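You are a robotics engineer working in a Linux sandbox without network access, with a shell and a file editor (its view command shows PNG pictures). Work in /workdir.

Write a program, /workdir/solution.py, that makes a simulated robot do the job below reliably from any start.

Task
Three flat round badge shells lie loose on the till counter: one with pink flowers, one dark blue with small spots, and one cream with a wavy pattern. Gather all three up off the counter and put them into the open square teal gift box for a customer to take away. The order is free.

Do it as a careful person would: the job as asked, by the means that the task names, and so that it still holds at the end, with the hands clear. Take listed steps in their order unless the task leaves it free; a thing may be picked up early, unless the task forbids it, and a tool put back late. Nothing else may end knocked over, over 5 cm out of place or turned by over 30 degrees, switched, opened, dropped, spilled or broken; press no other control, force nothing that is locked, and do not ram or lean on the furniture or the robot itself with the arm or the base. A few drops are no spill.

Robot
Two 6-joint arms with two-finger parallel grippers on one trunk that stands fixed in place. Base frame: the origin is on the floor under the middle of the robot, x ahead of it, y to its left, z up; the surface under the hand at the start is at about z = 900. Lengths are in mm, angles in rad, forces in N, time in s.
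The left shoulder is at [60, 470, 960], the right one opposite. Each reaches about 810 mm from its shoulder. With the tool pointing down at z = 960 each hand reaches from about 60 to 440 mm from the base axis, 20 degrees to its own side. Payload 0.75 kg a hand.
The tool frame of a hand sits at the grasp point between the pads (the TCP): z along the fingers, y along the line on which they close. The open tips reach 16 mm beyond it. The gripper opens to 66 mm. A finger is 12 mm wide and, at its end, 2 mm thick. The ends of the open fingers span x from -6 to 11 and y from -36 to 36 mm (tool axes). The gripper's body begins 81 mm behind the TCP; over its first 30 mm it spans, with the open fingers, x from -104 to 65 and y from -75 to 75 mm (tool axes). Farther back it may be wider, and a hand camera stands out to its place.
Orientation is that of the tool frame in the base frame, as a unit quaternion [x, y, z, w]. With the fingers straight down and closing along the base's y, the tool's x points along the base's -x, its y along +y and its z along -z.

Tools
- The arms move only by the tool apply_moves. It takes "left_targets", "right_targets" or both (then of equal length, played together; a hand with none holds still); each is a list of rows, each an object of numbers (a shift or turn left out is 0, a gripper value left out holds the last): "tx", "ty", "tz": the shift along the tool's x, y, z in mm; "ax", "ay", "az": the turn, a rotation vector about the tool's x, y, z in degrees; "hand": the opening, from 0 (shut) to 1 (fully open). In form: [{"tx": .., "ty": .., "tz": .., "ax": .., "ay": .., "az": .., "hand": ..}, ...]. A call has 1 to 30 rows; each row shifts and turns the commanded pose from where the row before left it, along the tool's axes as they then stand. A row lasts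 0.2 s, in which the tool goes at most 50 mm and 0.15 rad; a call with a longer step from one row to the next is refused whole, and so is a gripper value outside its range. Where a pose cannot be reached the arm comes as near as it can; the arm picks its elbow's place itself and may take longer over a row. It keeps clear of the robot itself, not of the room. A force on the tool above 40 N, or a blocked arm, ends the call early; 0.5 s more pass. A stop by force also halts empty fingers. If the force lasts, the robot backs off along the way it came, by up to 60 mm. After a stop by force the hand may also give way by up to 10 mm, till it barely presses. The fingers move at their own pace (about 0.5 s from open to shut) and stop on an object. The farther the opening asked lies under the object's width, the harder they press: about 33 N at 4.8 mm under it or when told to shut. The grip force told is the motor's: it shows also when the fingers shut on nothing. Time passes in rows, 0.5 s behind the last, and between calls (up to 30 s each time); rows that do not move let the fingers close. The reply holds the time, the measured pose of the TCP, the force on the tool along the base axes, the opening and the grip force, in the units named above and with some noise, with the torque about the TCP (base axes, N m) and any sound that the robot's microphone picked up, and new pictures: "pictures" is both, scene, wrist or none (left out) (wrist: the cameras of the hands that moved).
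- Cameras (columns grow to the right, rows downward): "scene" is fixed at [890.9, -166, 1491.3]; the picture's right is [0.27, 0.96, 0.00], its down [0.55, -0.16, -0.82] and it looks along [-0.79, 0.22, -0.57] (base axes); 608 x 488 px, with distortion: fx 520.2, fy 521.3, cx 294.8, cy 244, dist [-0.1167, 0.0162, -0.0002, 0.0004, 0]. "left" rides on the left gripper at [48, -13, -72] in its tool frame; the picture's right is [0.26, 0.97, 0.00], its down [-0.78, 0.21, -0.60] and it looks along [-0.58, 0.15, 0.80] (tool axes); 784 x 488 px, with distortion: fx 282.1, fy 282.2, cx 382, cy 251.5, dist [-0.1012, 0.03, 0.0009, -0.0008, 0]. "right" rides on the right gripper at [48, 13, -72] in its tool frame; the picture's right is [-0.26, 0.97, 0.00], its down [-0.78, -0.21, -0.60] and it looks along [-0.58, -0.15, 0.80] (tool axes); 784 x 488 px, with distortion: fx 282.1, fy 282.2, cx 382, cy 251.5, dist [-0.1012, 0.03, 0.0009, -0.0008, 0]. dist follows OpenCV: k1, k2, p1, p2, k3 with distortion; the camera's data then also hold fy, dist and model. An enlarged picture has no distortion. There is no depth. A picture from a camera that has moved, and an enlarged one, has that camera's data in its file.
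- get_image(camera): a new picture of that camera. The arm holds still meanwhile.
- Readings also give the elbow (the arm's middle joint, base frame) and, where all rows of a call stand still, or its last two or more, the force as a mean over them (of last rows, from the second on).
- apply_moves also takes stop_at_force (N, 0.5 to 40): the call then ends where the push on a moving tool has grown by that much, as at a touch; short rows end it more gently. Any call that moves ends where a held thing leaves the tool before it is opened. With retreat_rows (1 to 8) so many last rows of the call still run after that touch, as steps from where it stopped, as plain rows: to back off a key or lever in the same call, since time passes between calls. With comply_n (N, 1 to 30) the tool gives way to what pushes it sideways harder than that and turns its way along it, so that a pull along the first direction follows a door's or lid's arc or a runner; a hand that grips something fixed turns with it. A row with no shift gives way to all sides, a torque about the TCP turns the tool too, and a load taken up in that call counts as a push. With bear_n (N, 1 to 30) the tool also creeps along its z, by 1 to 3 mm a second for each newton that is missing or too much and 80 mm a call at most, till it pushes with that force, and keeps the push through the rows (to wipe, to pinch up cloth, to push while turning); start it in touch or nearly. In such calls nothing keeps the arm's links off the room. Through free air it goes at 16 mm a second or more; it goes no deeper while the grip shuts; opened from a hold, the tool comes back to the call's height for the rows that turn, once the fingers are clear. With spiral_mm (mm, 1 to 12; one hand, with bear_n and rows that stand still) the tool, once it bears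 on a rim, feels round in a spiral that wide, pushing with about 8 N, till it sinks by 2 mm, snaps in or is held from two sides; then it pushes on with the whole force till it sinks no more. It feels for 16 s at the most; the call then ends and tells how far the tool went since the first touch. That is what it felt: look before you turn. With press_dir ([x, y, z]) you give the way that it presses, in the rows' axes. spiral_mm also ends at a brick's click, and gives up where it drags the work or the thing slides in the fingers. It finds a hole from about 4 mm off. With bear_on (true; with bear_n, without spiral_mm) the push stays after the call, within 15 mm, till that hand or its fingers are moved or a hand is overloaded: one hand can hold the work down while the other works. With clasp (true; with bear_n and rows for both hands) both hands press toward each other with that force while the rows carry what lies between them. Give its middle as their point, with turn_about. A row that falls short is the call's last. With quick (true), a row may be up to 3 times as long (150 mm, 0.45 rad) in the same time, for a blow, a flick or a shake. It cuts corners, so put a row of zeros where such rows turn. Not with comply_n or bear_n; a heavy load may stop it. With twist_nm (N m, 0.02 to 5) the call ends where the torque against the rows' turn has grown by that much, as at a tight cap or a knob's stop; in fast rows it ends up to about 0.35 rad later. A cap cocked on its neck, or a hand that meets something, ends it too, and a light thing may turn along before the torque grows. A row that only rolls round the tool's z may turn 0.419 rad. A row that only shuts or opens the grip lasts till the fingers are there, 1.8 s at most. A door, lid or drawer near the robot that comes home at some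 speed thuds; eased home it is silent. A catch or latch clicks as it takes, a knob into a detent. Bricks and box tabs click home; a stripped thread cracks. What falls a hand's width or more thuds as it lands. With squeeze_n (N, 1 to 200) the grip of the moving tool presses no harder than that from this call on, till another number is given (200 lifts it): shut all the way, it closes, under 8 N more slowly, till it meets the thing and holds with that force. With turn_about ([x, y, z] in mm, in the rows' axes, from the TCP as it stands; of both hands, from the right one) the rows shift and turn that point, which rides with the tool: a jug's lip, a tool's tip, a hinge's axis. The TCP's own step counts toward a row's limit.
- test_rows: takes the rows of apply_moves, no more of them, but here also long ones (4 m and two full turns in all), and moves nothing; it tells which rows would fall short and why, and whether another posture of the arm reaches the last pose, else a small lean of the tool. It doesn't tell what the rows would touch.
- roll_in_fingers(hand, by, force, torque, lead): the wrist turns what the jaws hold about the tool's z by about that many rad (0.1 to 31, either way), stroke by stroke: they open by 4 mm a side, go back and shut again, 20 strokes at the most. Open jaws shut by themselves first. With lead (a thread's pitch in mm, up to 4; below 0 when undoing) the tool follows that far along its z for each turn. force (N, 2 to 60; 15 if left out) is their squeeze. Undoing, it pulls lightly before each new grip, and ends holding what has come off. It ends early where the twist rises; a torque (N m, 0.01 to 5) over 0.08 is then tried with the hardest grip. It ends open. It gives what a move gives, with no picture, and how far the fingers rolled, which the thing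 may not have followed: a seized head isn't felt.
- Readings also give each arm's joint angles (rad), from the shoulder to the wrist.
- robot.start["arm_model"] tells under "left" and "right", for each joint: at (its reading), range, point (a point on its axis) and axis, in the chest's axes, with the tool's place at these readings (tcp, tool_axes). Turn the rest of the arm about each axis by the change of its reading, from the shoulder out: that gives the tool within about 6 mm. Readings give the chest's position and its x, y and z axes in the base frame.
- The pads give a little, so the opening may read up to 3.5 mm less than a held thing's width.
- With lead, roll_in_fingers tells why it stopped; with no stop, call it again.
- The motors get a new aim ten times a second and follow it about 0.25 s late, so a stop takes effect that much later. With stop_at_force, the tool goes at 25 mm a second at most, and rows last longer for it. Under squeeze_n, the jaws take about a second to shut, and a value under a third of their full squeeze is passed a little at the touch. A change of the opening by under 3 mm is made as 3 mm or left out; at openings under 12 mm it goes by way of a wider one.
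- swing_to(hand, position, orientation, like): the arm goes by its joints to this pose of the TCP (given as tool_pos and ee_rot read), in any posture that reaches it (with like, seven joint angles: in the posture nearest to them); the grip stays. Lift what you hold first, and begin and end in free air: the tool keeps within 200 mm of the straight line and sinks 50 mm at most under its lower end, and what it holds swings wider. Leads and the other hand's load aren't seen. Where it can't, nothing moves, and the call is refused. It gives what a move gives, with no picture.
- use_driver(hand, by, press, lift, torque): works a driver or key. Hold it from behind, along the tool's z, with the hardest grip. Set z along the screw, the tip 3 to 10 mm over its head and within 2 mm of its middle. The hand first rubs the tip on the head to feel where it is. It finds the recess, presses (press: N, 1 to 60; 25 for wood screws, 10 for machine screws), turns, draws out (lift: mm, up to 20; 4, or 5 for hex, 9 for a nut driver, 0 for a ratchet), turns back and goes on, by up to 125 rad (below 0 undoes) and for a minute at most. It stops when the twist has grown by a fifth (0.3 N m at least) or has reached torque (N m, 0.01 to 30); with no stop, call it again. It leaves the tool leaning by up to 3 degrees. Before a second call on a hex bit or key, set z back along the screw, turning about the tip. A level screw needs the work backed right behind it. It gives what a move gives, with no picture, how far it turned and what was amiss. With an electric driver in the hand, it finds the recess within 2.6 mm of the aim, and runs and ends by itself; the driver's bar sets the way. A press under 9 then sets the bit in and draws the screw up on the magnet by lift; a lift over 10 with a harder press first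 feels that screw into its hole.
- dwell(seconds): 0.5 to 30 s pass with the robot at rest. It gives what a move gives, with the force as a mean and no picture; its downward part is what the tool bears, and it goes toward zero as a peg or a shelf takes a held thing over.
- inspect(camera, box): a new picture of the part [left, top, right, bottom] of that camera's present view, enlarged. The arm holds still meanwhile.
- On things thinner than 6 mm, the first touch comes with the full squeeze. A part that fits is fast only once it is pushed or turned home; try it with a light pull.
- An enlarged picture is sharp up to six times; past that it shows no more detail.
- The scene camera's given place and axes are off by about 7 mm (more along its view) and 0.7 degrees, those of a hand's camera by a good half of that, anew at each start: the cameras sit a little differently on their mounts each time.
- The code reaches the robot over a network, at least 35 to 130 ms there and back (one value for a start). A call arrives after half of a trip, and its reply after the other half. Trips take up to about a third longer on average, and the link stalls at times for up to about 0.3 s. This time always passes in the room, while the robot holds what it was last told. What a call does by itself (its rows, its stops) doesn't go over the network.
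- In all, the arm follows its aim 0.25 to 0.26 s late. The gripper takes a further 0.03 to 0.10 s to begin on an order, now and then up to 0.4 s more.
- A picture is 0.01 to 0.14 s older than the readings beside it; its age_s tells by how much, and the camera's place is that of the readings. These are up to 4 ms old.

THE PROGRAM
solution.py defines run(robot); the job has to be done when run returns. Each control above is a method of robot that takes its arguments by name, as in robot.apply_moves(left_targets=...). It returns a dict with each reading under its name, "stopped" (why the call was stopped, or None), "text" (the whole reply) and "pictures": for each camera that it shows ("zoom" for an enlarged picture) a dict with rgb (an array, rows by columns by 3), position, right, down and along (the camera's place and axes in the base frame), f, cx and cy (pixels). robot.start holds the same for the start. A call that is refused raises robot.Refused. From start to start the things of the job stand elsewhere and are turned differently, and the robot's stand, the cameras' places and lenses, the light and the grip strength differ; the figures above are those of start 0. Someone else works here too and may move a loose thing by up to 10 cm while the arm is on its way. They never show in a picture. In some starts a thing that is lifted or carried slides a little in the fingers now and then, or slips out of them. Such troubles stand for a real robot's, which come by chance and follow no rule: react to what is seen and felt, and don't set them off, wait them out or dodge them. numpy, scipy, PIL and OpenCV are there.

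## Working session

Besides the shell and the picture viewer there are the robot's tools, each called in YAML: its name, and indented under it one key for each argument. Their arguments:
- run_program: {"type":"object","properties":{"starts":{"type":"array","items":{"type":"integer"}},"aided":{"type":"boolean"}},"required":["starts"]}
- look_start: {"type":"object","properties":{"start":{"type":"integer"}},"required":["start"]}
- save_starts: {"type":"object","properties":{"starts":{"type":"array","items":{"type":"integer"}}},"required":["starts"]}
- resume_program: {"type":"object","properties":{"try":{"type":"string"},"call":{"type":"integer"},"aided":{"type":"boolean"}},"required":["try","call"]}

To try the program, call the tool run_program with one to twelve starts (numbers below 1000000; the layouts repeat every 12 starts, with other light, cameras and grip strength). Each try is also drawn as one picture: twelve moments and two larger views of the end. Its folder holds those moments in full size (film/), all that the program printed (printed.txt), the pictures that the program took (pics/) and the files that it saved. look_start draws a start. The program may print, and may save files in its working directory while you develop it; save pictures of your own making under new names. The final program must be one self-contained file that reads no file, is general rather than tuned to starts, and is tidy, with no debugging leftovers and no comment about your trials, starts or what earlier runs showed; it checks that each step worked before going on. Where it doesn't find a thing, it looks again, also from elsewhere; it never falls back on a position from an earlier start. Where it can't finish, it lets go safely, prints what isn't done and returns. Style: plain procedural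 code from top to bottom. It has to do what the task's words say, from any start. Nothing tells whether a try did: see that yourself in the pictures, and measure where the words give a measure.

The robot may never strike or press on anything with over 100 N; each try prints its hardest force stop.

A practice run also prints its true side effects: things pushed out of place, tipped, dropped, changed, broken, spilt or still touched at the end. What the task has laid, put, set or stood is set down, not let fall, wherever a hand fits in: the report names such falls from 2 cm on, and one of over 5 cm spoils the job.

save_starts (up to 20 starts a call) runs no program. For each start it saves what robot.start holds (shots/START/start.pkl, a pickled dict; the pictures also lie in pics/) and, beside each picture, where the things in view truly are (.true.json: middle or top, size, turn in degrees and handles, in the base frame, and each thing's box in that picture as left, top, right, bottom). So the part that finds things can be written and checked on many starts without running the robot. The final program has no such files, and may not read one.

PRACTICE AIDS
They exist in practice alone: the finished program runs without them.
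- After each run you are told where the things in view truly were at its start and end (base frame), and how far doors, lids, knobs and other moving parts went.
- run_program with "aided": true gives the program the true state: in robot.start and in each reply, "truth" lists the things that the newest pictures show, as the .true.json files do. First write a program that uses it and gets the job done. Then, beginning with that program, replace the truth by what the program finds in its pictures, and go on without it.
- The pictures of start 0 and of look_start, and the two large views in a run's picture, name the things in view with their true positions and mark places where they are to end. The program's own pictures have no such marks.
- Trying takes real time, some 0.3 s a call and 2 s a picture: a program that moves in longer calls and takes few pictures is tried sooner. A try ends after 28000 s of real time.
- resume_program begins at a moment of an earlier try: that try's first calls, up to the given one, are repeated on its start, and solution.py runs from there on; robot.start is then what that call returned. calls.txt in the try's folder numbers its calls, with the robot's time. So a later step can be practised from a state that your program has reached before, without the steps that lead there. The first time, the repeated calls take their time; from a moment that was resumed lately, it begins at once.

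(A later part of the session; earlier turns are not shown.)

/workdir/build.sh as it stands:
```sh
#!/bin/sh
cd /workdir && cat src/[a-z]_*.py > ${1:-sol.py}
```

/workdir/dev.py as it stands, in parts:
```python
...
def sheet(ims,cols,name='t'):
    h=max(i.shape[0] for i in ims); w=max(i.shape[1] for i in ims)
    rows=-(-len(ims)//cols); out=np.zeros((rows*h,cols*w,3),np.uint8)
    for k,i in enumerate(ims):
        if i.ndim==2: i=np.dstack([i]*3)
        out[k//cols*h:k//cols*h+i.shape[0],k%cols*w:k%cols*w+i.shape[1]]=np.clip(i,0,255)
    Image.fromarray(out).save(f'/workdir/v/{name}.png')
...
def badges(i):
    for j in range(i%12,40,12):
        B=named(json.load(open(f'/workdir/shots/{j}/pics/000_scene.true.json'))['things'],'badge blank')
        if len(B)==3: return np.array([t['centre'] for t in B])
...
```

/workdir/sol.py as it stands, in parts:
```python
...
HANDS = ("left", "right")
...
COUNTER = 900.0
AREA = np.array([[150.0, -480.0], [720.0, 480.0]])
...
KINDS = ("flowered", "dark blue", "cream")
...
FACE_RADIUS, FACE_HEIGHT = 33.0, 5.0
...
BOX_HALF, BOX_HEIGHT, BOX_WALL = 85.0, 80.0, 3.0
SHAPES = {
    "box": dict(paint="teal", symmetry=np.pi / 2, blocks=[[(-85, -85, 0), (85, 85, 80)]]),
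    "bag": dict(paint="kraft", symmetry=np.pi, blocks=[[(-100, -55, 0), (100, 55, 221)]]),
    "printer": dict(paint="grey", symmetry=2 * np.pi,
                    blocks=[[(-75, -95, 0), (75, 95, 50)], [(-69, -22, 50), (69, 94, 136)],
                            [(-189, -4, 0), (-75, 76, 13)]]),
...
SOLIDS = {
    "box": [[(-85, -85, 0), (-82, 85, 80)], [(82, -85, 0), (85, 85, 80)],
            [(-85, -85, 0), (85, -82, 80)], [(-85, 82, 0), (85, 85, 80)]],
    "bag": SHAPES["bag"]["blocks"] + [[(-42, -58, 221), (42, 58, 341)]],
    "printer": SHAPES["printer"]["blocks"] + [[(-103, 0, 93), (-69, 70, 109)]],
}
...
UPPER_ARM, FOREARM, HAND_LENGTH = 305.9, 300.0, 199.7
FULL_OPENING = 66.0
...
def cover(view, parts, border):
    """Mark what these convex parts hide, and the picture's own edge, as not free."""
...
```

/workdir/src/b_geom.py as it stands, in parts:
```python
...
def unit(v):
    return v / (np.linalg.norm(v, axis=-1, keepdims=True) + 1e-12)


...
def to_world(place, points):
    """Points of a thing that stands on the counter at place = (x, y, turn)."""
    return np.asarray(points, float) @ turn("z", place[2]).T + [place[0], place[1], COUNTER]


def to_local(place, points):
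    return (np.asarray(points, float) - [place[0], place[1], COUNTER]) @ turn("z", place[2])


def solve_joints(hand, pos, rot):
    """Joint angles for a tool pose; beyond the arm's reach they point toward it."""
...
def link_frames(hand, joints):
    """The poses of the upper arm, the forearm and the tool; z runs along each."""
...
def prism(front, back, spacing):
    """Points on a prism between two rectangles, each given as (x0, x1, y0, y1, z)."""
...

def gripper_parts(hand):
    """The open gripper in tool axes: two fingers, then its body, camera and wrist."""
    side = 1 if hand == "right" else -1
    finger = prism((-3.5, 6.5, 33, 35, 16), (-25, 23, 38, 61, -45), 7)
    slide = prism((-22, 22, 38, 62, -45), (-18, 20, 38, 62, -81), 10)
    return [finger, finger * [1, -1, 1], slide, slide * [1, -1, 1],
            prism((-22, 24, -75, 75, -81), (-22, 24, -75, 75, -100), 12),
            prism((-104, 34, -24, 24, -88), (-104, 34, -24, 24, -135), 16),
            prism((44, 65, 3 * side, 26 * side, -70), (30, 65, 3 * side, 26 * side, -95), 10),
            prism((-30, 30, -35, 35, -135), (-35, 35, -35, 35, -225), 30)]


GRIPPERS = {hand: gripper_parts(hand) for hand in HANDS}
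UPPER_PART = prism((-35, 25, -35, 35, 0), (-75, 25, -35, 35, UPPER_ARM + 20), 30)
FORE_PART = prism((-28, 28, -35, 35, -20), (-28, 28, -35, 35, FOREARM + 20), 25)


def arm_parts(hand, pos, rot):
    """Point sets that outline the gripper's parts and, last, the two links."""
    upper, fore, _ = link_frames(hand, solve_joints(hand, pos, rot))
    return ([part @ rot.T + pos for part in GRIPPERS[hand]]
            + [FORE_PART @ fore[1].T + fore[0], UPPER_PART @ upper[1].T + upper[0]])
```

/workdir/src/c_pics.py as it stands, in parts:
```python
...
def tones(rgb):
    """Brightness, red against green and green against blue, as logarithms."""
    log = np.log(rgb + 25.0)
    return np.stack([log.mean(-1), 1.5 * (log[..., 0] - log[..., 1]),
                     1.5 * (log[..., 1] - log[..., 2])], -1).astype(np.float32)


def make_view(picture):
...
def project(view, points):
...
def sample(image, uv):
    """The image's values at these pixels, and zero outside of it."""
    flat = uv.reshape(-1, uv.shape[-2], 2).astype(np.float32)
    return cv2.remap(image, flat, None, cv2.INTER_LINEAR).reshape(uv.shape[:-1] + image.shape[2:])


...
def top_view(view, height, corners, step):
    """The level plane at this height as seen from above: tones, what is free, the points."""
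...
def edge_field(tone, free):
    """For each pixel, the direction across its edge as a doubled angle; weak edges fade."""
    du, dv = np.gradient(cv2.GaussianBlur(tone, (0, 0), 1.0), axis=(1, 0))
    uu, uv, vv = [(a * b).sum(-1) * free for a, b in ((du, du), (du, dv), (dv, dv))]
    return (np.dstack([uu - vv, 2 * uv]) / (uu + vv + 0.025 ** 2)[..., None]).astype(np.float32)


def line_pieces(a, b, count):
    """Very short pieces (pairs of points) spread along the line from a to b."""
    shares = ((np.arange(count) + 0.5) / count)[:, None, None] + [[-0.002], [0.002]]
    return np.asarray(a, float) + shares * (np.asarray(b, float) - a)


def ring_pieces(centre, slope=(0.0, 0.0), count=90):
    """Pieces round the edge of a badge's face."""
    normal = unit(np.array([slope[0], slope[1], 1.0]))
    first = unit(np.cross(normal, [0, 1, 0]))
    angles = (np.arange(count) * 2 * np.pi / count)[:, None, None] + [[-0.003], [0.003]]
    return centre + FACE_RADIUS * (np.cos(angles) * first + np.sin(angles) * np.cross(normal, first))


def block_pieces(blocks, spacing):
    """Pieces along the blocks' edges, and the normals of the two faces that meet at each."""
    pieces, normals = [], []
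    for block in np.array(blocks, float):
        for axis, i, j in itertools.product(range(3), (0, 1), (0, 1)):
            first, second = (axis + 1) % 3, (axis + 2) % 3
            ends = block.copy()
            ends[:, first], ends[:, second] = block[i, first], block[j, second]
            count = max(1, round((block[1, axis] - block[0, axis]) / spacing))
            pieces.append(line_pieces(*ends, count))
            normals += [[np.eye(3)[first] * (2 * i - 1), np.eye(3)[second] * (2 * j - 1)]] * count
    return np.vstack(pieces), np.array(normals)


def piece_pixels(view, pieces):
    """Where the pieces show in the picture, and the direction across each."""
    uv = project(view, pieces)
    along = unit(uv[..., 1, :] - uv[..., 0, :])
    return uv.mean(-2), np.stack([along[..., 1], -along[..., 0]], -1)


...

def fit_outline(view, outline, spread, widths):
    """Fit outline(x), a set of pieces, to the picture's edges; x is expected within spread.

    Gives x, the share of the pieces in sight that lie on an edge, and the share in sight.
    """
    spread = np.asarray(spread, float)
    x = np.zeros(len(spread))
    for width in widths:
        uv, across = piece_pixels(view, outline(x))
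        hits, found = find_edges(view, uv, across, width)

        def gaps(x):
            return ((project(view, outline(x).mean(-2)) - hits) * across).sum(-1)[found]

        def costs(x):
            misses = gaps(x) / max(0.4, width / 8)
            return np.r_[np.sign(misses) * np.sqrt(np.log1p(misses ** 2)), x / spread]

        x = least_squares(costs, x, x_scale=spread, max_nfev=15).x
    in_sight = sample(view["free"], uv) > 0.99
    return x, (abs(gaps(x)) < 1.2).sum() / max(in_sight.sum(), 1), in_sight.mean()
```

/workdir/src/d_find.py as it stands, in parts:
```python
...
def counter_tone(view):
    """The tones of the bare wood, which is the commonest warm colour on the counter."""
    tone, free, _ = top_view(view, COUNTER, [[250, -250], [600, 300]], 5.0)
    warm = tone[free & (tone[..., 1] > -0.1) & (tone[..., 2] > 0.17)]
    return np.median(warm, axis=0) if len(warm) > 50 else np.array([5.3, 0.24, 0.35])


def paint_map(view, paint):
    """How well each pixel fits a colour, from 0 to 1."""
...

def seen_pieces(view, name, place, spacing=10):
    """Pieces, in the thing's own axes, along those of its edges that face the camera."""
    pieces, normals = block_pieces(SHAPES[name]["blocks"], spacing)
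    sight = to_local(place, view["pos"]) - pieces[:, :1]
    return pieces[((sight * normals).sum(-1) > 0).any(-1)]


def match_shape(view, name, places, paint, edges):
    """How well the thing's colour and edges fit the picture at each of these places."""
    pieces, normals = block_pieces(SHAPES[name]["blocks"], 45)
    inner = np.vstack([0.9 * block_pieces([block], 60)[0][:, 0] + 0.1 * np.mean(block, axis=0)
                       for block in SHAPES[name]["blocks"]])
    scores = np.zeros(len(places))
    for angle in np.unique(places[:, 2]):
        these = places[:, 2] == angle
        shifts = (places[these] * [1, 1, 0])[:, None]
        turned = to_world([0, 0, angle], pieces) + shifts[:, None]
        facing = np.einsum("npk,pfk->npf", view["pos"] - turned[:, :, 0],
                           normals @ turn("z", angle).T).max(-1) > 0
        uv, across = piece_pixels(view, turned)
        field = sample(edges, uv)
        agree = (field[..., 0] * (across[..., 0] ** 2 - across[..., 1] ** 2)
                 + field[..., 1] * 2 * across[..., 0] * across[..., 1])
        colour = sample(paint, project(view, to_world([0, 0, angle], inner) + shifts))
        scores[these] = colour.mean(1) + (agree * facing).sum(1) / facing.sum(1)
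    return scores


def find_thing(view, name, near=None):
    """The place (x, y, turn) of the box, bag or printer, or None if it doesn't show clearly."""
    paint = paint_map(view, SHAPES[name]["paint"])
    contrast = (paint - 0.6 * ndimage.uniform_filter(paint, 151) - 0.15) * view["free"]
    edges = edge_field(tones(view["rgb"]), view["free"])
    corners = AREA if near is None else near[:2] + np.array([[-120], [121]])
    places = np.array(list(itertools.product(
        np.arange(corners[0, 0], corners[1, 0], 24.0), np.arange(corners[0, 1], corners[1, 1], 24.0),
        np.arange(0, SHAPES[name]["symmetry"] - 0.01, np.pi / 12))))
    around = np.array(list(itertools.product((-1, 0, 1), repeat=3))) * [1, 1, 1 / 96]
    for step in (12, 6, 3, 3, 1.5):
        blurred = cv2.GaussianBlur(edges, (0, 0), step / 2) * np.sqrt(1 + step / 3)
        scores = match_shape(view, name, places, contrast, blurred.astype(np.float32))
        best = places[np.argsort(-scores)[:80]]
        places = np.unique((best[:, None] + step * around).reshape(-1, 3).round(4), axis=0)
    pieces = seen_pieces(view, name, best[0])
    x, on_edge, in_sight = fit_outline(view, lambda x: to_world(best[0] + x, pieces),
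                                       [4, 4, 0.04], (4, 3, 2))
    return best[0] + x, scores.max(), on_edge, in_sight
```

```bash
cd /workdir && python - <<'EOF'
s=open('src/b_geom.py').read()
a=s.index('def gripper_parts(hand):')
s=s[:a]+'''def gripper_parts(hand):
    """The open gripper in tool axes: the four finger parts, then its body, camera and wrist."""
    side = 1 if hand == "right" else -1
    finger = prism((-3.5, 6.5, 33, 35, 16), (-25, 23, 38, 61, -45), 7)
    slide = prism((-22, 22, 38, 62, -45), (-18, 20, 38, 62, -81), 10)
    return [finger, slide, finger * [1, -1, 1], slide * [1, -1, 1],
            prism((-22, 24, -75, 75, -81), (-22, 24, -75, 75, -100), 12),
            prism((-104, 34, -24, 24, -88), (-104, 34, -24, 24, -135), 16),
            prism((44, 65, 3 * side, 26 * side, -70), (30, 65, 3 * side, 26 * side, -95), 10),
            prism((-30, 30, -35, 35, -135), (-35, 35, -35, 35, -225), 30)]


GRIPPERS = {hand: gripper_parts(hand) for hand in HANDS}
UPPER_PART = prism((-35, 25, -35, 35, 0), (-75, 25, -35, 35, UPPER_ARM + 20), 30)
FORE_PART = prism((-28, 28, -35, 35, -20), (-28, 28, -35, 35, FOREARM + 20), 25)


def arm_parts(hand, pos, rot, opening=FULL_OPENING):
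    """Point sets that outline the gripper's parts and, last, the two links."""
    upper, fore, _ = link_frames(hand, solve_joints(hand, pos, rot))
    inward = np.array([1, 1, -1, -1, 0, 0, 0, 0]) * (FULL_OPENING - opening) / 2
    return ([(part - [0, dy, 0]) @ rot.T + pos for part, dy in zip(GRIPPERS[hand], inward)]
            + [FORE_PART @ fore[1].T + fore[0], UPPER_PART @ upper[1].T + upper[0]])


def distances(places, points):
    """How far each point lies from the nearest of the tall things; below zero inside one."""
    nearest = np.full(points.shape[:-1], np.inf)
    for name in SOLIDS.keys() & places.keys():
        local = to_local(places[name], points)
        for low, high in SOLIDS[name]:
            out = np.maximum(np.subtract(low, local), local - high)
            gap = np.linalg.norm(np.maximum(out, 0), axis=-1) + np.minimum(out.max(-1), 0)
            nearest = np.minimum(nearest, gap)
    return nearest


def hidden(places, eye, points):
    """Which points the tall things hide from this eye."""
    behind = np.zeros(points.shape[:-1], bool)
    for name in SOLIDS.keys() & places.keys():
        start = to_local(places[name], eye)
        ray = to_local(places[name], points) - start + 1e-9
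        for low, high in SOLIDS[name]:
            a, b = (np.add(low, 0.5) - start) / ray, (np.subtract(high, 0.5) - start) / ray
            enter, leave = np.minimum(a, b).max(-1), np.maximum(a, b).min(-1)
            behind |= (enter < leave) & (enter > 0) & (enter < 1)
    return behind


def in_box(places, point):
    return bool(np.all(abs(to_local(places["box"], point)[:2]) < BOX_HALF - 10))
'''
open('src/b_geom.py','w').write(s)

s=open('src/c_pics.py').read()
a=s.index('def block_pieces'); b=s.index('def piece_pixels')
s=s[:a]+'''def block_pieces(blocks, spacing):
    """Pieces along all the edges of these blocks."""
    pieces = []
    for block, axis, i, j in itertools.product(np.array(blocks, float), range(3), (0, 1), (0, 1)):
        ends = block.copy()
        ends[:, axis - 1], ends[:, axis - 2] = block[i, axis - 1], block[j, axis - 2]
        pieces.append(line_pieces(*ends, max(1, round(np.ptp(ends[:, axis]) / spacing))))
    return np.vstack(pieces)


'''+s[b:]
a=s.index('def fit_outline')
s=s[:a]+'''def fit_outline(views, outline, spread, widths, shown=True):
    """Fit an outline to the edges in these views, searching narrower in each round.

    outline(x) gives the pieces, for all views alike or for each; x is expected within spread
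    of zero. Gives x and, by view and piece, which lie on an edge and which are in sight.
    """
    spread = np.asarray(spread, float)
    x = np.zeros(len(spread))

    def pieces(x):
        each = outline(x)
        return zip(views, np.broadcast_to(each, (len(views),) + each.shape[-3:]))

    for width in widths:
        uv, across = map(np.array, zip(*[piece_pixels(*pair) for pair in pieces(x)]))
        hits, found = map(np.array, zip(*map(find_edges, views, uv, across, [width] * len(views))))
        found &= shown

        def gaps(x):
            now = np.array([project(view, each.mean(-2)) for view, each in pieces(x)])
            return ((now - hits) * across).sum(-1)

        def costs(x):
            misses = gaps(x)[found] / max(0.5, width / 6)
            return np.r_[np.sign(misses) * np.sqrt(np.log1p(misses ** 2)), x / spread]

        x = least_squares(costs, x, x_scale=spread, max_nfev=12).x
    in_sight = np.array([sample(view["free"], each) > 0.99 for view, each in zip(views, uv)]) & shown
    return x, found & in_sight & (abs(gaps(x)) < 1.5), in_sight


def share(part, whole):
    return part.sum() / max(whole.sum(), 1)
'''
open('src/c_pics.py','w').write(s)

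s=open('src/d_find.py').read()
a=s.index('def seen_pieces')
s=s[:a]+'''def match_shape(view, name, places, paint, edges):
    """How well the thing's colour and edges fit the picture at each of these places."""
    blocks = SHAPES[name]["blocks"]
    pieces = block_pieces(blocks, 55)
    inner = np.vstack([0.9 * block_pieces([block], 80)[:, 0] + 0.1 * np.mean(block, axis=0)
                       for block in blocks])
    scores = np.zeros(len(places))
    for angle in np.unique(places[:, 2]):
        these = places[:, 2] == angle
        shifts = (places[these] * [1, 1, 0])[:, None]
        uv, across = piece_pixels(view, to_world([0, 0, angle], pieces) + shifts[:, None])
        field = sample(edges, uv)
        agree = (field[..., 0] * (across[..., 0] ** 2 - across[..., 1] ** 2)
                 + field[..., 1] * 2 * across[..., 0] * across[..., 1])
        colour = sample(paint, project(view, to_world([0, 0, angle], inner) + shifts))
        scores[these] = colour.mean(1) + 1.5 * agree.mean(1)
    return scores


def outline_of(name, place):
    if name in KINDS:
        return ring_pieces(place)
    return to_world(place, SHAPE_PIECES[name])


SHAPE_PIECES = {name: block_pieces(shape["blocks"], 8) for name, shape in SHAPES.items()}


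def find_thing(views, name, known, corners=AREA):
    """The place (x, y, turn) of the box, bag or printer, or None if it doesn't show clearly."""
    maps = []
    for view in views:
        paint = paint_map(view, SHAPES[name]["paint"])
        maps.append((view, (paint - 0.5 * ndimage.uniform_filter(paint, 201) - 0.1) * view["free"],
                     edge_field(tones(view["rgb"]), view["free"])))
    places = np.array(list(itertools.product(
        np.arange(*corners[:, 0], 24.0), np.arange(*corners[:, 1], 24.0),
        np.arange(0, SHAPES[name]["symmetry"] - 0.01, np.pi / 12))))
    around = np.array(list(itertools.product((-1, 0, 1), repeat=3))) * [1, 1, 1 / 96]
    for step in (12, 6, 3, 3, 1.5):
        scores = sum(match_shape(view, name, places, paint,
                                 cv2.GaussianBlur(edges, (0, 0), step / 2) * (1 + step / 3) ** 0.5)
                     for view, paint, edges in maps)
        best = places[np.argsort(-scores)[:100]]
        places = np.unique((best[:, None] + step * around).reshape(-1, 3).round(4), axis=0)
    points = outline_of(name, best[0])[:, 0]
    shown = np.array([~hidden({**known, name: best[0]}, view["pos"], points) for view in views])
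    x, on_edge, in_sight = fit_outline(views, lambda x: outline_of(name, best[0] + x),
                                       [4, 4, 0.04], (5, 3), shown)
    return best[0] + x, scores.max(), share(on_edge, in_sight), in_sight.mean(1)


def ring_score(edges, radius):
    """How much of a circle of this many pixels runs round each pixel."""
    size = int(radius + 5)
    v, u = np.mgrid[-size:size + 1, -size:size + 1]
    ring = np.exp(-0.5 * ((np.hypot(u, v) - radius) / 0.8) ** 2)
    angle = 2 * np.arctan2(v, u)
    return sum(cv2.filter2D(edges[..., k], -1, ring * wave(angle) / ring.sum(),
                            borderType=cv2.BORDER_CONSTANT) for k, wave in enumerate((np.cos, np.sin)))


def face_features(view, centre, known, wood):
    tone, free, points = top_view(view, centre[2], centre[:2] + np.array([[-30], [30.1]]), 1.0)
    radius = np.linalg.norm(points - centre, axis=-1)
    face = free & (radius < 0.85 * FACE_RADIUS) & ~hidden(known, view["pos"], points)
    if face.sum() < 900:
        return None
    ground = np.median(tone[face], axis=0)
    marks = tone[face] - ground
    fine = cv2.GaussianBlur(tone, (0, 0), 1) - cv2.GaussianBlur(tone, (0, 0), 4.5)
    return dict(lum=ground[0] - wood[0], rg=ground[1] - wood[1], gb=ground[2] - wood[2],
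                pink=np.mean(marks[:, 1] - 0.5 * marks[:, 2] > 0.22),
                light=np.mean(marks[:, 0] > 0.25), dark=np.mean(marks[:, 0] < -0.45),
                fine=np.percentile(np.linalg.norm(fine[face], axis=1), 50),
                mid=np.median(tone[radius < 8][:, 0]) - ground[0])


def find_discs(view, known, corners=AREA):
    """The middles of the badge-sized circles in this view, the clearest first."""
    step = 1.5
    tone, free, points = top_view(view, COUNTER + FACE_HEIGHT, corners, step)
    edges = edge_field(tone, free)
    score = np.max([ring_score(edges, k * FACE_RADIUS / step) for k in (0.94, 1.0, 1.06, 1.12)], 0)
    peaks = (score == ndimage.maximum_filter(score, 21)) & (score > 0.28)
    discs = []
    for sc, middle in sorted(zip(score[peaks], points[peaks]), key=lambda p: -p[0])[:12]:
        ray = unit(middle - view["pos"])
        moves = np.array([[1, 0, 0], [0, 1, 0], ray * np.linalg.norm(middle - view["pos"])])
        shown = ~hidden(known, view["pos"], ring_pieces(middle)[:, 0])
        x, on_edge, in_sight = fit_outline(
            [view], lambda x: ring_pieces(middle + x[:3] @ moves, x[3:]),
            [3, 3, 0.06, 0.06, 0.06], (4, 2, 2), shown)
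        discs.append((middle + [x[0], x[1], 0], sc, share(on_edge, in_sight), in_sight.mean(), x[2]))
    return discs


def finger_pieces(opening):
    """Pieces along the outline of the two fingertips as their camera sees it, in tool axes."""
    corners = np.array([[11.45, 12.3, -9], [6.45, 1.55, 16], [6.45, 0, 16], [-3.5, 0, 16],
                        [-11.85, 2.2, -9]]) + [0, opening / 2, 0]
    one = np.vstack([line_pieces(corners[0], corners[1], 20),
                     line_pieces(corners[2], corners[3], 12)[2:-2],
                     line_pieces(corners[3], corners[4], 20)])
    return np.vstack([one, one * [1, -1, 1]])


def measure_mount(view, pos, rot, opening):
    """How far a hand's camera sits from its given place (tool axes), and how sure that is."""
    view = dict(view, pos=(view["pos"] - pos) @ rot, axes=rot.T @ view["axes"])
    pieces = finger_pieces(opening)
    shifts = np.mgrid[-10:11, -10:11, -10:11:2].reshape(3, -1).T
    uv, across = piece_pixels(view, pieces - shifts[:, None, None])
    light = tones(cv2.GaussianBlur(view["rgb"], (0, 0), 1.5))[..., 0]
    steps = abs(sample(light, uv + 2.5 * across) - sample(light, uv - 2.5 * across))
    shift = shifts[np.argmax(np.minimum(steps, 0.4).mean(1))]
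    x, on_edge, _ = fit_outline([view], lambda x: pieces - shift - x, [2, 2, 2], (4, 2, 2))
    return shift + x, on_edge.mean()
'''
open('src/d_find.py','w').write(s)
EOF
./build.sh; cat > t12.py <<'EOF'
from dev import *
from sol import *
import glob
def rp(r,h): return np.array(r[h+'_tool_pos']),Rotation.from_quat(r[h+'_ee_rot']).as_matrix()
g,X=pickle.load(open('v/mounts.pkl','rb'))
for st in(2,4,5):
    s,log=pickle.load(open(f'runs/005_start{st}/log.pkl','rb'))
    for h in HANDS:
        x=X[(st,h)]; t=np.array([1.5,0,16.]); print(st,h,'zoom',-(Rotation.from_rotvec(x[3:]).apply(t-[48,0,-72])+[48,0,-72]+x[:3]-t))
        out=[np.r_[measure_mount(make_view(r['pictures'][h]),*rp(r,h),r[h+'_opening'])] for t,hh,c,r in [(0,h,0,s)]+log if hh==h and h in r['pictures']]
        print('    ',*out[:5])
q=[]
for i in range(40):
    s=start(i)
    for h in HANDS: q.append(np.r_[measure_mount(make_view(s['pictures'][h]),*rp(s,h),66)])
q=np.array(q); print(np.percentile(q,[0,5,25,50,75,95,100],axis=0))
for f in sorted(glob.glob('runs/00[67]_*/log.pkl')):
    r=pickle.load(open(f,'rb'))[0]; i=int(f.split('start')[1].split('/')[0])
    print(i,*[np.r_[measure_mount(make_view(r['pictures'][h]),*rp(r,h),66)]-np.r_[q[2*i+k][:3],0] for k,h in enumerate(HANDS)])
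EOF
python t12.py
```

```text
2 left zoom [ 2.07  1.77 -1.83]
     [ 1.9   2.22 -1.31  1.  ] [ 2.14  1.76 -1.72  0.99] [ 2.1   1.95 -1.54  1.  ] [ 2.28  1.78 -1.71  0.99] [ 2.33  1.73 -1.17  1.  ]
2 right zoom [ 4.04  1.84 -2.2 ]
     [ 3.91  1.22 -1.25  1.  ] [ 3.86  2.12 -1.83  0.99] [ 3.76  2.21 -1.28  1.  ] [ 3.55  2.23 -1.37  0.99] [ 3.63  1.87 -1.46  1.  ]
4 left zoom [-0.59 -2.92 -5.22]
     [-0.83 -2.81 -5.02  1.  ] [-0.68 -2.88 -4.95  0.98] [-0.5  -2.83 -5.24  1.  ] [-0.57 -2.79 -5.01  1.  ] [-0.45 -2.81 -4.94  0.98]
4 right zoom [-7.5 -0.5  3.8]
     [-8.53  0.01  4.45  1.  ] [-8.07 -0.41  3.69  0.99] [-8.08 -0.09  3.71  0.99] [-7.78 -0.09  4.2   0.98] [-8.17 -0.29  4.55  0.97]
5 left zoom [ 0.6  -1.05  8.22]
     [ 0.57 -0.72  7.77  1.  ] [ 0.85 -0.94  7.7   0.99] [ 0.77 -0.87  7.78  1.  ] [ 0.86 -0.98  7.87  1.  ] [ 0.91 -0.87  7.87  1.  ]
5 right zoom [ 1.18 -2.07 -5.85]
     [ 0.39 -1.84 -5.68  1.  ] [ 0.74 -2.05 -5.59  0.99] [ 1.13 -2.   -5.73  0.99] [ 1.14 -1.96 -5.63  1.  ] [ 0.61 -1.96 -5.59  0.99]
[[-10.75  -8.05  -9.51   0.71]
 [ -7.72  -4.5   -7.66   0.78]
 [ -3.86  -2.1   -2.77   0.99]
 [ -1.4    0.41   0.16   1.  ]
 [  0.53   1.85   3.06   1.  ]
 [  3.96   3.7    6.88   1.  ]
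 [  5.56   4.46  10.33   1.  ]]
14 [ 0.1  -0.05 -0.25  0.97] [ 0.61  0.41 -0.12  0.97]
18 [0.29 0.26 0.36 1.  ] [0.1  0.61 0.16 0.88]
0 [ 0.17  0.5  -0.27  0.97] [ 0.08 -0.16 -0.49  0.99]
1 [-0.32 -0.02 -0.12  0.98] [0.05 0.26 0.14 1.  ]
15 [-0.06  0.03  0.01  0.99] [ 0.41 -0.14  0.12  0.98]
16 [0.28 0.33 0.97 0.77] [-0.37  0.3  -0.22  0.99]
22 [0.19 0.6  0.   1.  ] [-0.21  0.37  0.38  1.  ]
35 [ 0.62 -0.02  1.28  0.79] [0.41 0.11 0.2  1.  ]
5 [ 0.06 -0.02  0.19  0.96] [ 0.06 -0.16  0.21  1.  ]
7 [ 0.34 -0.33  0.25  0.99] [-0.04  0.24  0.3   1.  ]
8 [ 0.7  -0.04 -0.18  1.  ] [ 0.03  0.4  -0.57  0.69]
9 [ 0.36  0.35 -1.26  0.79] [ 0.12 -0.12 -0.34  0.98]
```

```bash
cd /workdir && sed -i 's/np.mgrid\[-10:11, -10:11, -10:11:2\]/np.mgrid[-14:15, -12:13, -14:15:2]/' src/d_find.py && ./build.sh && cat > t13.py <<'EOF'
from dev import *
from sol import *
import glob
def rp(r,h): return np.array(r[h+'_tool_pos']),Rotation.from_quat(r[h+'_ee_rot']).as_matrix()
R=[(int(f.split('start')[1].split('/')[0]),pickle.load(open(f,'rb'))[0]) for f in sorted(glob.glob('runs/00[67]_*/log.pkl'))]+[(i,start(i)) for i in range(40)]
rows=[]
for i,r in R:
    B=badges(i); parts=[p for h in HANDS for p in arm_parts(h,*rp(r,h))]
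    for c in('scene',)+HANDS:
        v=make_view(r['pictures'][c])
        if c in HANDS:
            p,Rr=rp(r,c); v['pos']+=Rr@measure_mount(v,p,Rr,66)[0]
        v=cover(v,parts,3); wood=counter_tone(v)
        for centre,sc,on,vis,dz in find_discs(v,{}):
            f=face_features(v,centre,{},wood)
            if f is None: continue
            d=np.linalg.norm(B[:,:2]-centre[:2],axis=1)
            u=project(v,np.dstack([*np.meshgrid(np.arange(-45,45,1.5)+centre[0],np.arange(-45,45,1.5)+centre[1],indexing='ij'),np.full((60,60),905.)]))
            rows.append(dict(f,i=i,c=c,sc=sc,on=on,vis=vis,dz=dz,d=d.min(),k=d.argmin(),p=centre,im=sample(v['rgb'],u)))
pickle.dump(rows,open('v/cands.pkl','wb'))
print(len(rows))
EOF
time python t13.py; cat > t14.py <<'EOF'
from dev import *
rows=pickle.load(open('v/cands.pkl','rb'))
good=[r for r in rows if r['on']>.62 and r['vis']>.5]; good.sort(key=lambda r:(r['d']>45,r['k']*(r['d']<=45),-r['sc']))
print(len(good),sum(r['d']<=45 for r in good))
G={k:[r for r in good if r['d']<=36 and r['k']==k] for k in range(3)}; G['x']=[r for r in good if r['d']>60]
for n in 'sc on vis dz lum rg gb pink light dark fine mid'.split():
    print(n.ljust(6),*[str(np.percentile([r[n] for r in G[k]],[0,5,50,95,100]))for k in G])
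sheet([r['im'] for r in good],26)
EOF
python t14.py
```

```text
1768
1103 351
sc     [0.36 0.6  0.8  0.85 0.87] [0.37 0.48 0.75 0.85 0.89] [0.41 0.54 0.76 0.87 0.9 ] [0.28 0.32 0.4  0.82 0.95]
on     [0.63 0.87 0.97 1.   1.  ] [0.76 0.86 0.94 0.99 1.  ] [0.81 0.86 0.98 1.   1.  ] [0.62 0.62 0.76 1.   1.  ]
vis    [0.57 0.77 1.   1.   1.  ] [0.52 0.58 1.   1.   1.  ] [0.51 0.64 1.   1.   1.  ] [0.52 0.71 1.   1.   1.  ]
dz     [-0.04 -0.03 -0.01  0.01  0.04] [-0.03 -0.01  0.02  0.04  0.13] [-0.06 -0.04 -0.01  0.01  0.03] [-0.26 -0.16  0.01  0.14  0.27]
lum    [0.12 0.2  0.39 0.49 0.62] [-0.5  -0.48 -0.43 -0.36 -0.11] [0.12 0.21 0.37 0.47 0.74] [-1.38 -1.   -0.24  0.44  0.8 ]
rg     [-0.36 -0.31 -0.23 -0.14 -0.1 ] [-0.5  -0.47 -0.41 -0.32 -0.18] [-0.36 -0.32 -0.25 -0.18 -0.1 ] [-1.06 -0.87 -0.22  0.04  0.25]
gb     [-0.53 -0.49 -0.41 -0.27 -0.22] [-0.91 -0.85 -0.77 -0.58 -0.52] [-0.46 -0.44 -0.31 -0.16 -0.09] [-0.67 -0.58 -0.32  0.07  0.43]
pink   [0.1  0.13 0.2  0.21 0.22] [0.   0.   0.   0.   0.03] [0.   0.   0.   0.   0.01] [0.   0.   0.   0.09 0.33]
light  [0. 0. 0. 0. 0.] [0.08 0.1  0.12 0.14 0.15] [0. 0. 0. 0. 0.] [0.   0.   0.   0.32 0.44]
dark   [0.   0.   0.01 0.09 0.11] [0. 0. 0. 0. 0.] [0.   0.   0.   0.03 0.08] [0.   0.   0.   0.25 0.41]
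fine   [0.04 0.06 0.09 0.12 0.13] [0.05 0.06 0.07 0.09 0.1 ] [0.03 0.04 0.07 0.08 0.1 ] [0.   0.01 0.04 0.14 0.29]
mid    [-0.    0.    0.01  0.02  0.03] [-0.49 -0.01 -0.    0.    0.01] [-0.05 -0.02 -0.01  0.01  0.01] [-1.5  -1.13  0.01  0.37  0.74]
real	1m40.243s
user	1m35.216s
sys	0m5.899s
```

View /workdir/v/t.png

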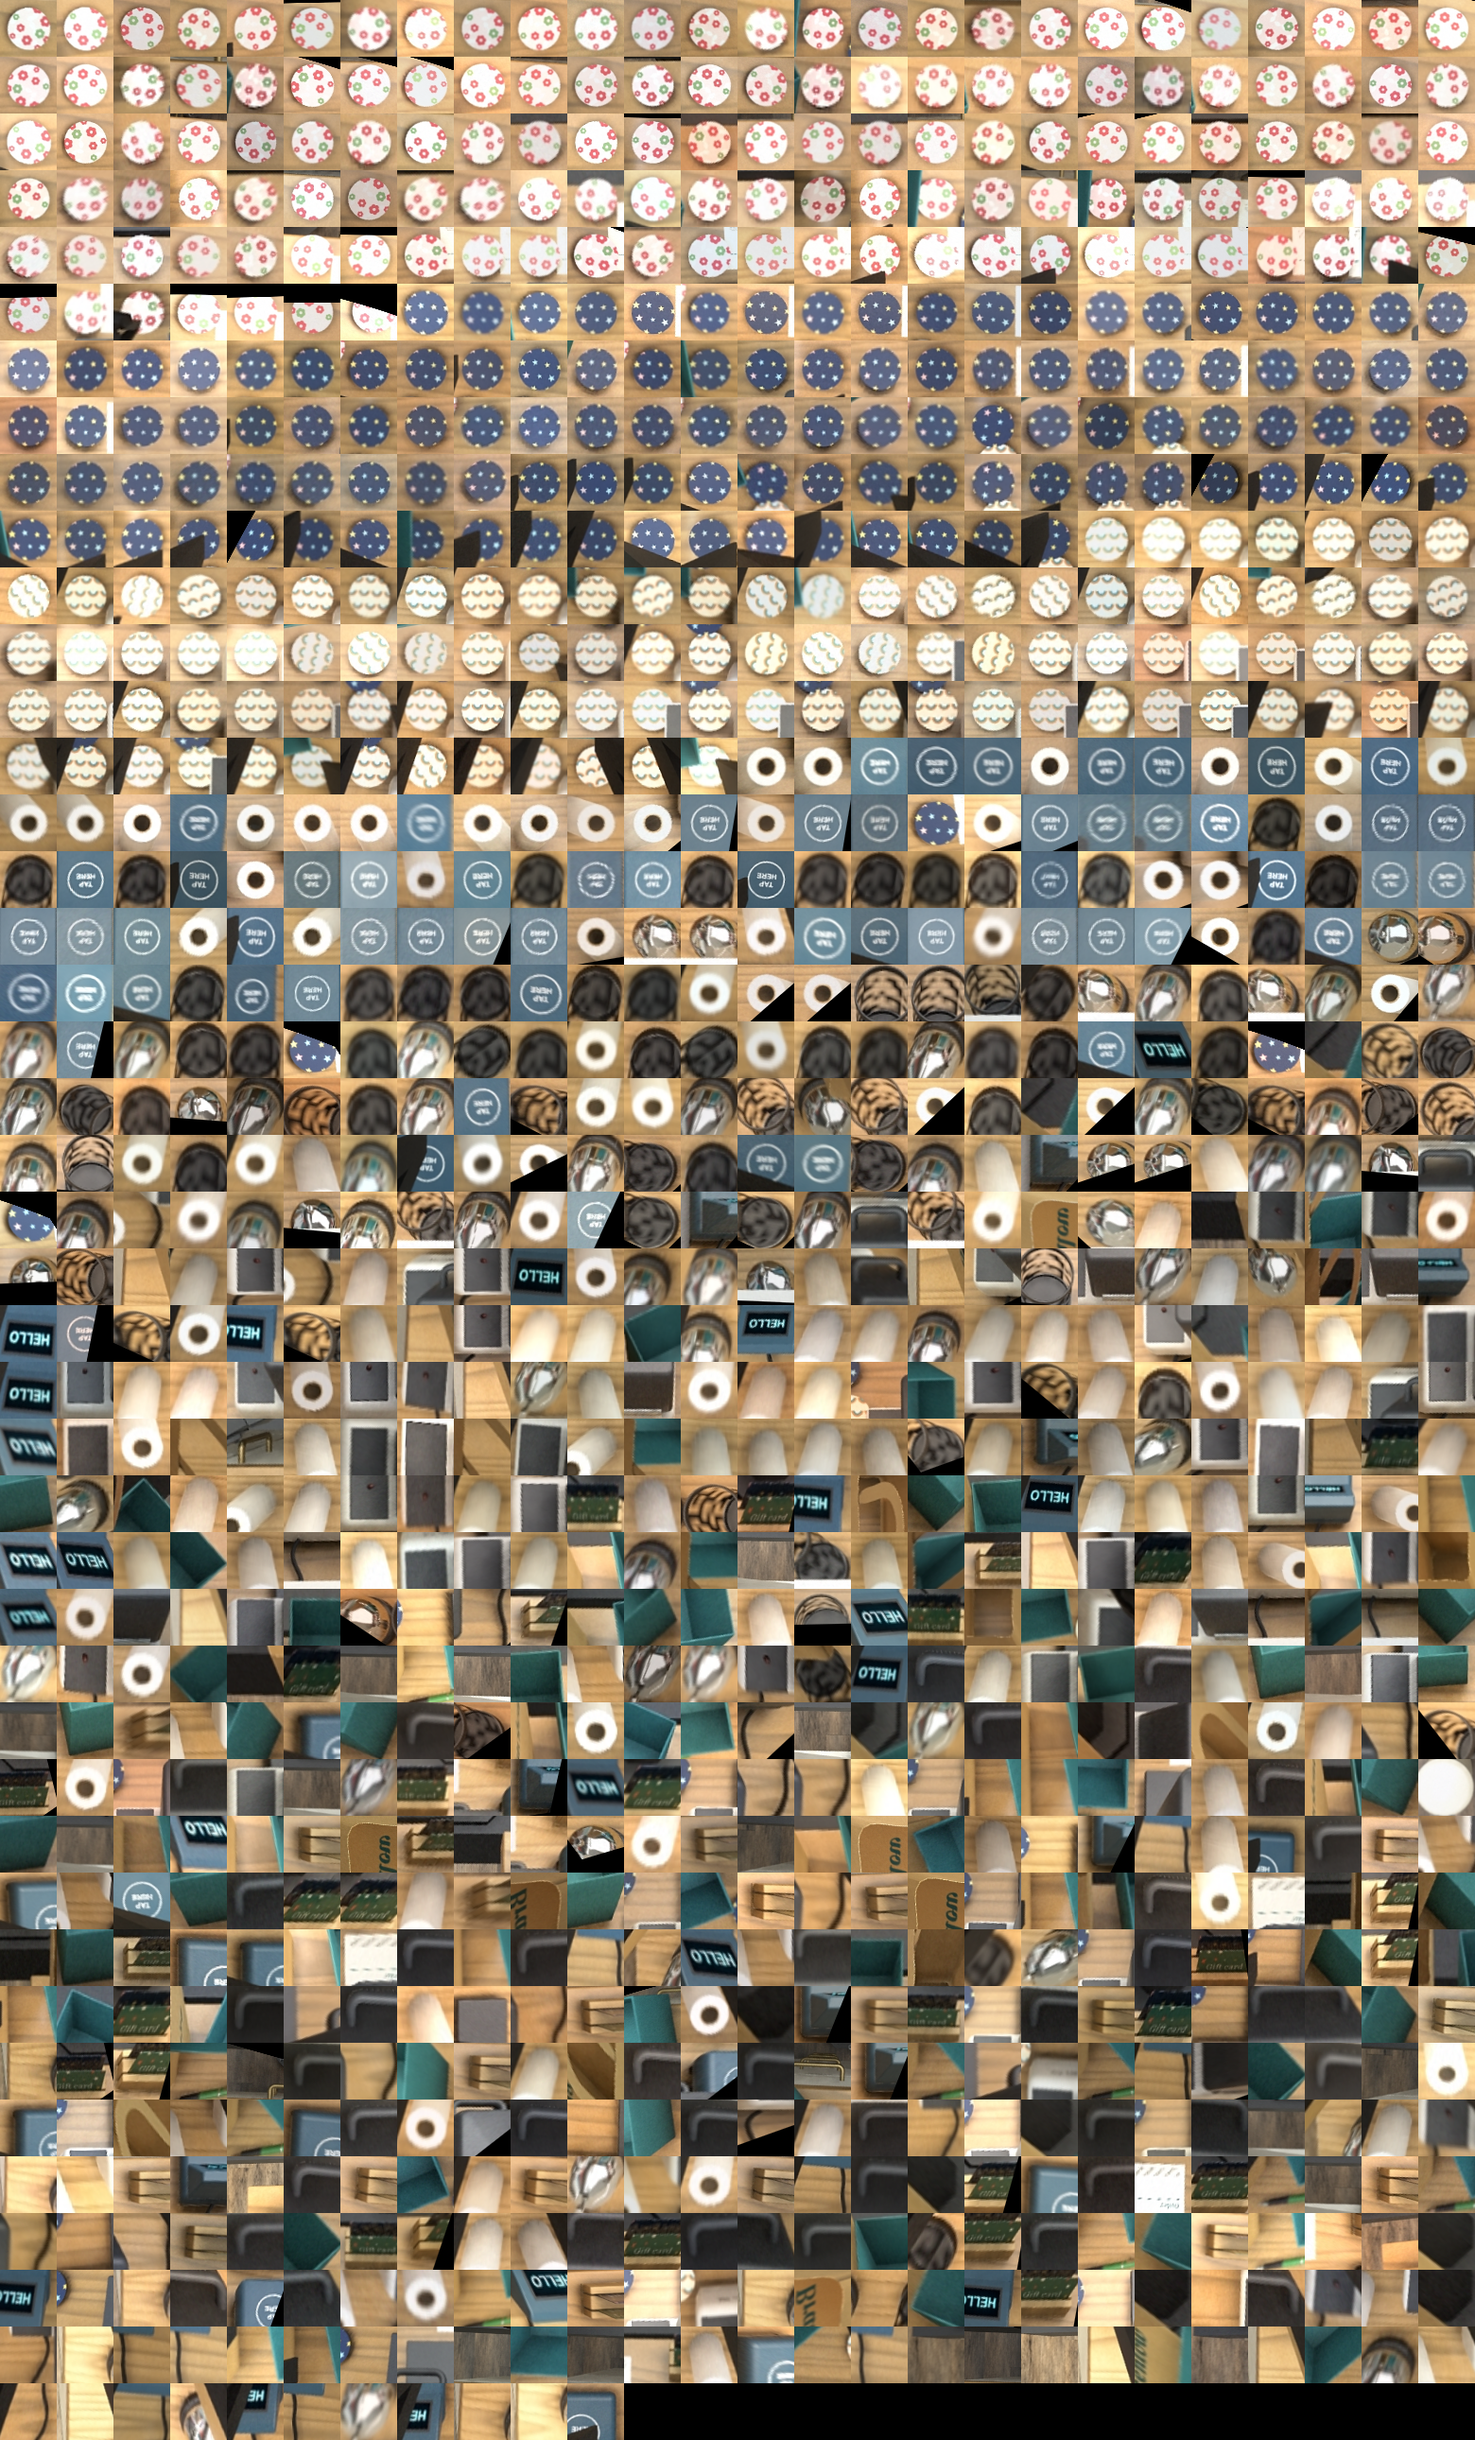

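```bash
cd /workdir && cat > t14.py <<'EOF'
from dev import *
rows=pickle.load(open('v/cands.pkl','rb'))
def kind(r):
    if r['on']<.72 or r['vis']<.45 or r['sc']<.33: return None
    if r['lum']>0 and r['light']<.05 and r['dark']<.16 and r['mid']>-.2 and r['fine']>.025 and r['rg']<0:
        return 0 if r['pink']>.06 else 2
    if r['lum']<0 and r['gb']<-.42 and r['rg']>-.65 and .04<r['light']<.2 and r['dark']<.05 and r['mid']<.05: return 1
bad=[r for r in rows if kind(r) is not None and (r['d']>45 or r['k']!=kind(r))]
for r in bad: print(r['i'],r['c'],kind(r),r['p'],*['%s %.2f'%(n,r[n]) for n in 'sc on vis dz lum rg gb pink light dark fine mid'.split()])
miss=[r for r in rows if kind(r) is None and r['d']<25 and r['sc']>.4]
print('missed'); 
for r in miss: print(r['i'],r['c'],r['k'],r['p'],*['%s %.2f'%(n,r[n]) for n in 'sc on vis dz lum rg gb pink light dark fine mid'.split()])
sheet([r['im'] for r in bad+miss],16)
EOF
python t14.py
```

```text
15 left 1 [659.84 151.22 905.  ] sc 0.34 on 0.73 vis 1.00 dz -0.07 lum -0.97 rg -0.25 gb -0.44 pink 0.00 light 0.17 dark 0.00 fine 0.02 mid -0.02
5 right 1 [275.46 212.26 905.  ] sc 0.84 on 0.98 vis 1.00 dz -0.03 lum -0.43 rg -0.42 gb -0.81 pink 0.00 light 0.12 dark 0.00 fine 0.06 mid -0.00
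7 scene 2 [668.95  76.9  905.  ] sc 0.47 on 0.77 vis 1.00 dz 0.05 lum 0.24 rg -0.01 gb -0.02 pink 0.00 light 0.00 dark 0.07 fine 0.03 mid 0.02
7 scene 1 [ 689.17 -164.45  905.  ] sc 0.39 on 0.78 vis 1.00 dz -0.15 lum -0.53 rg -0.26 gb -0.47 pink 0.00 light 0.06 dark 0.03 fine 0.08 mid -0.11
5 right 1 [277.56 221.65 905.  ] sc 0.54 on 0.95 vis 0.68 dz -0.04 lum -0.43 rg -0.40 gb -0.79 pink 0.00 light 0.13 dark 0.00 fine 0.06 mid -0.01
11 right 2 [ 674.56 -414.69  905.  ] sc 0.36 on 0.86 vis 1.00 dz 0.04 lum 0.02 rg -0.01 gb -0.03 pink 0.00 light 0.00 dark 0.00 fine 0.03 mid 0.00
17 right 1 [281.78 219.77 905.  ] sc 0.53 on 0.98 vis 0.63 dz -0.05 lum -0.38 rg -0.39 gb -0.75 pink 0.00 light 0.13 dark 0.00 fine 0.06 mid -0.00
21 right 2 [ 703.86 -302.18  905.  ] sc 0.39 on 0.73 vis 1.00 dz 0.12 lum 0.07 rg -0.17 gb -0.39 pink 0.02 light 0.00 dark 0.08 fine 0.05 mid -0.08
29 right 1 [280.79 218.67 905.  ] sc 0.47 on 0.83 vis 0.64 dz 0.03 lum -0.36 rg -0.39 gb -0.74 pink 0.00 light 0.12 dark 0.00 fine 0.07 mid -0.00
31 left 1 [565.51 213.28 905.  ] sc 0.34 on 0.78 vis 1.00 dz -0.02 lum -0.96 rg -0.25 gb -0.42 pink 0.00 light 0.18 dark 0.00 fine 0.04 mid -0.03
missed
```

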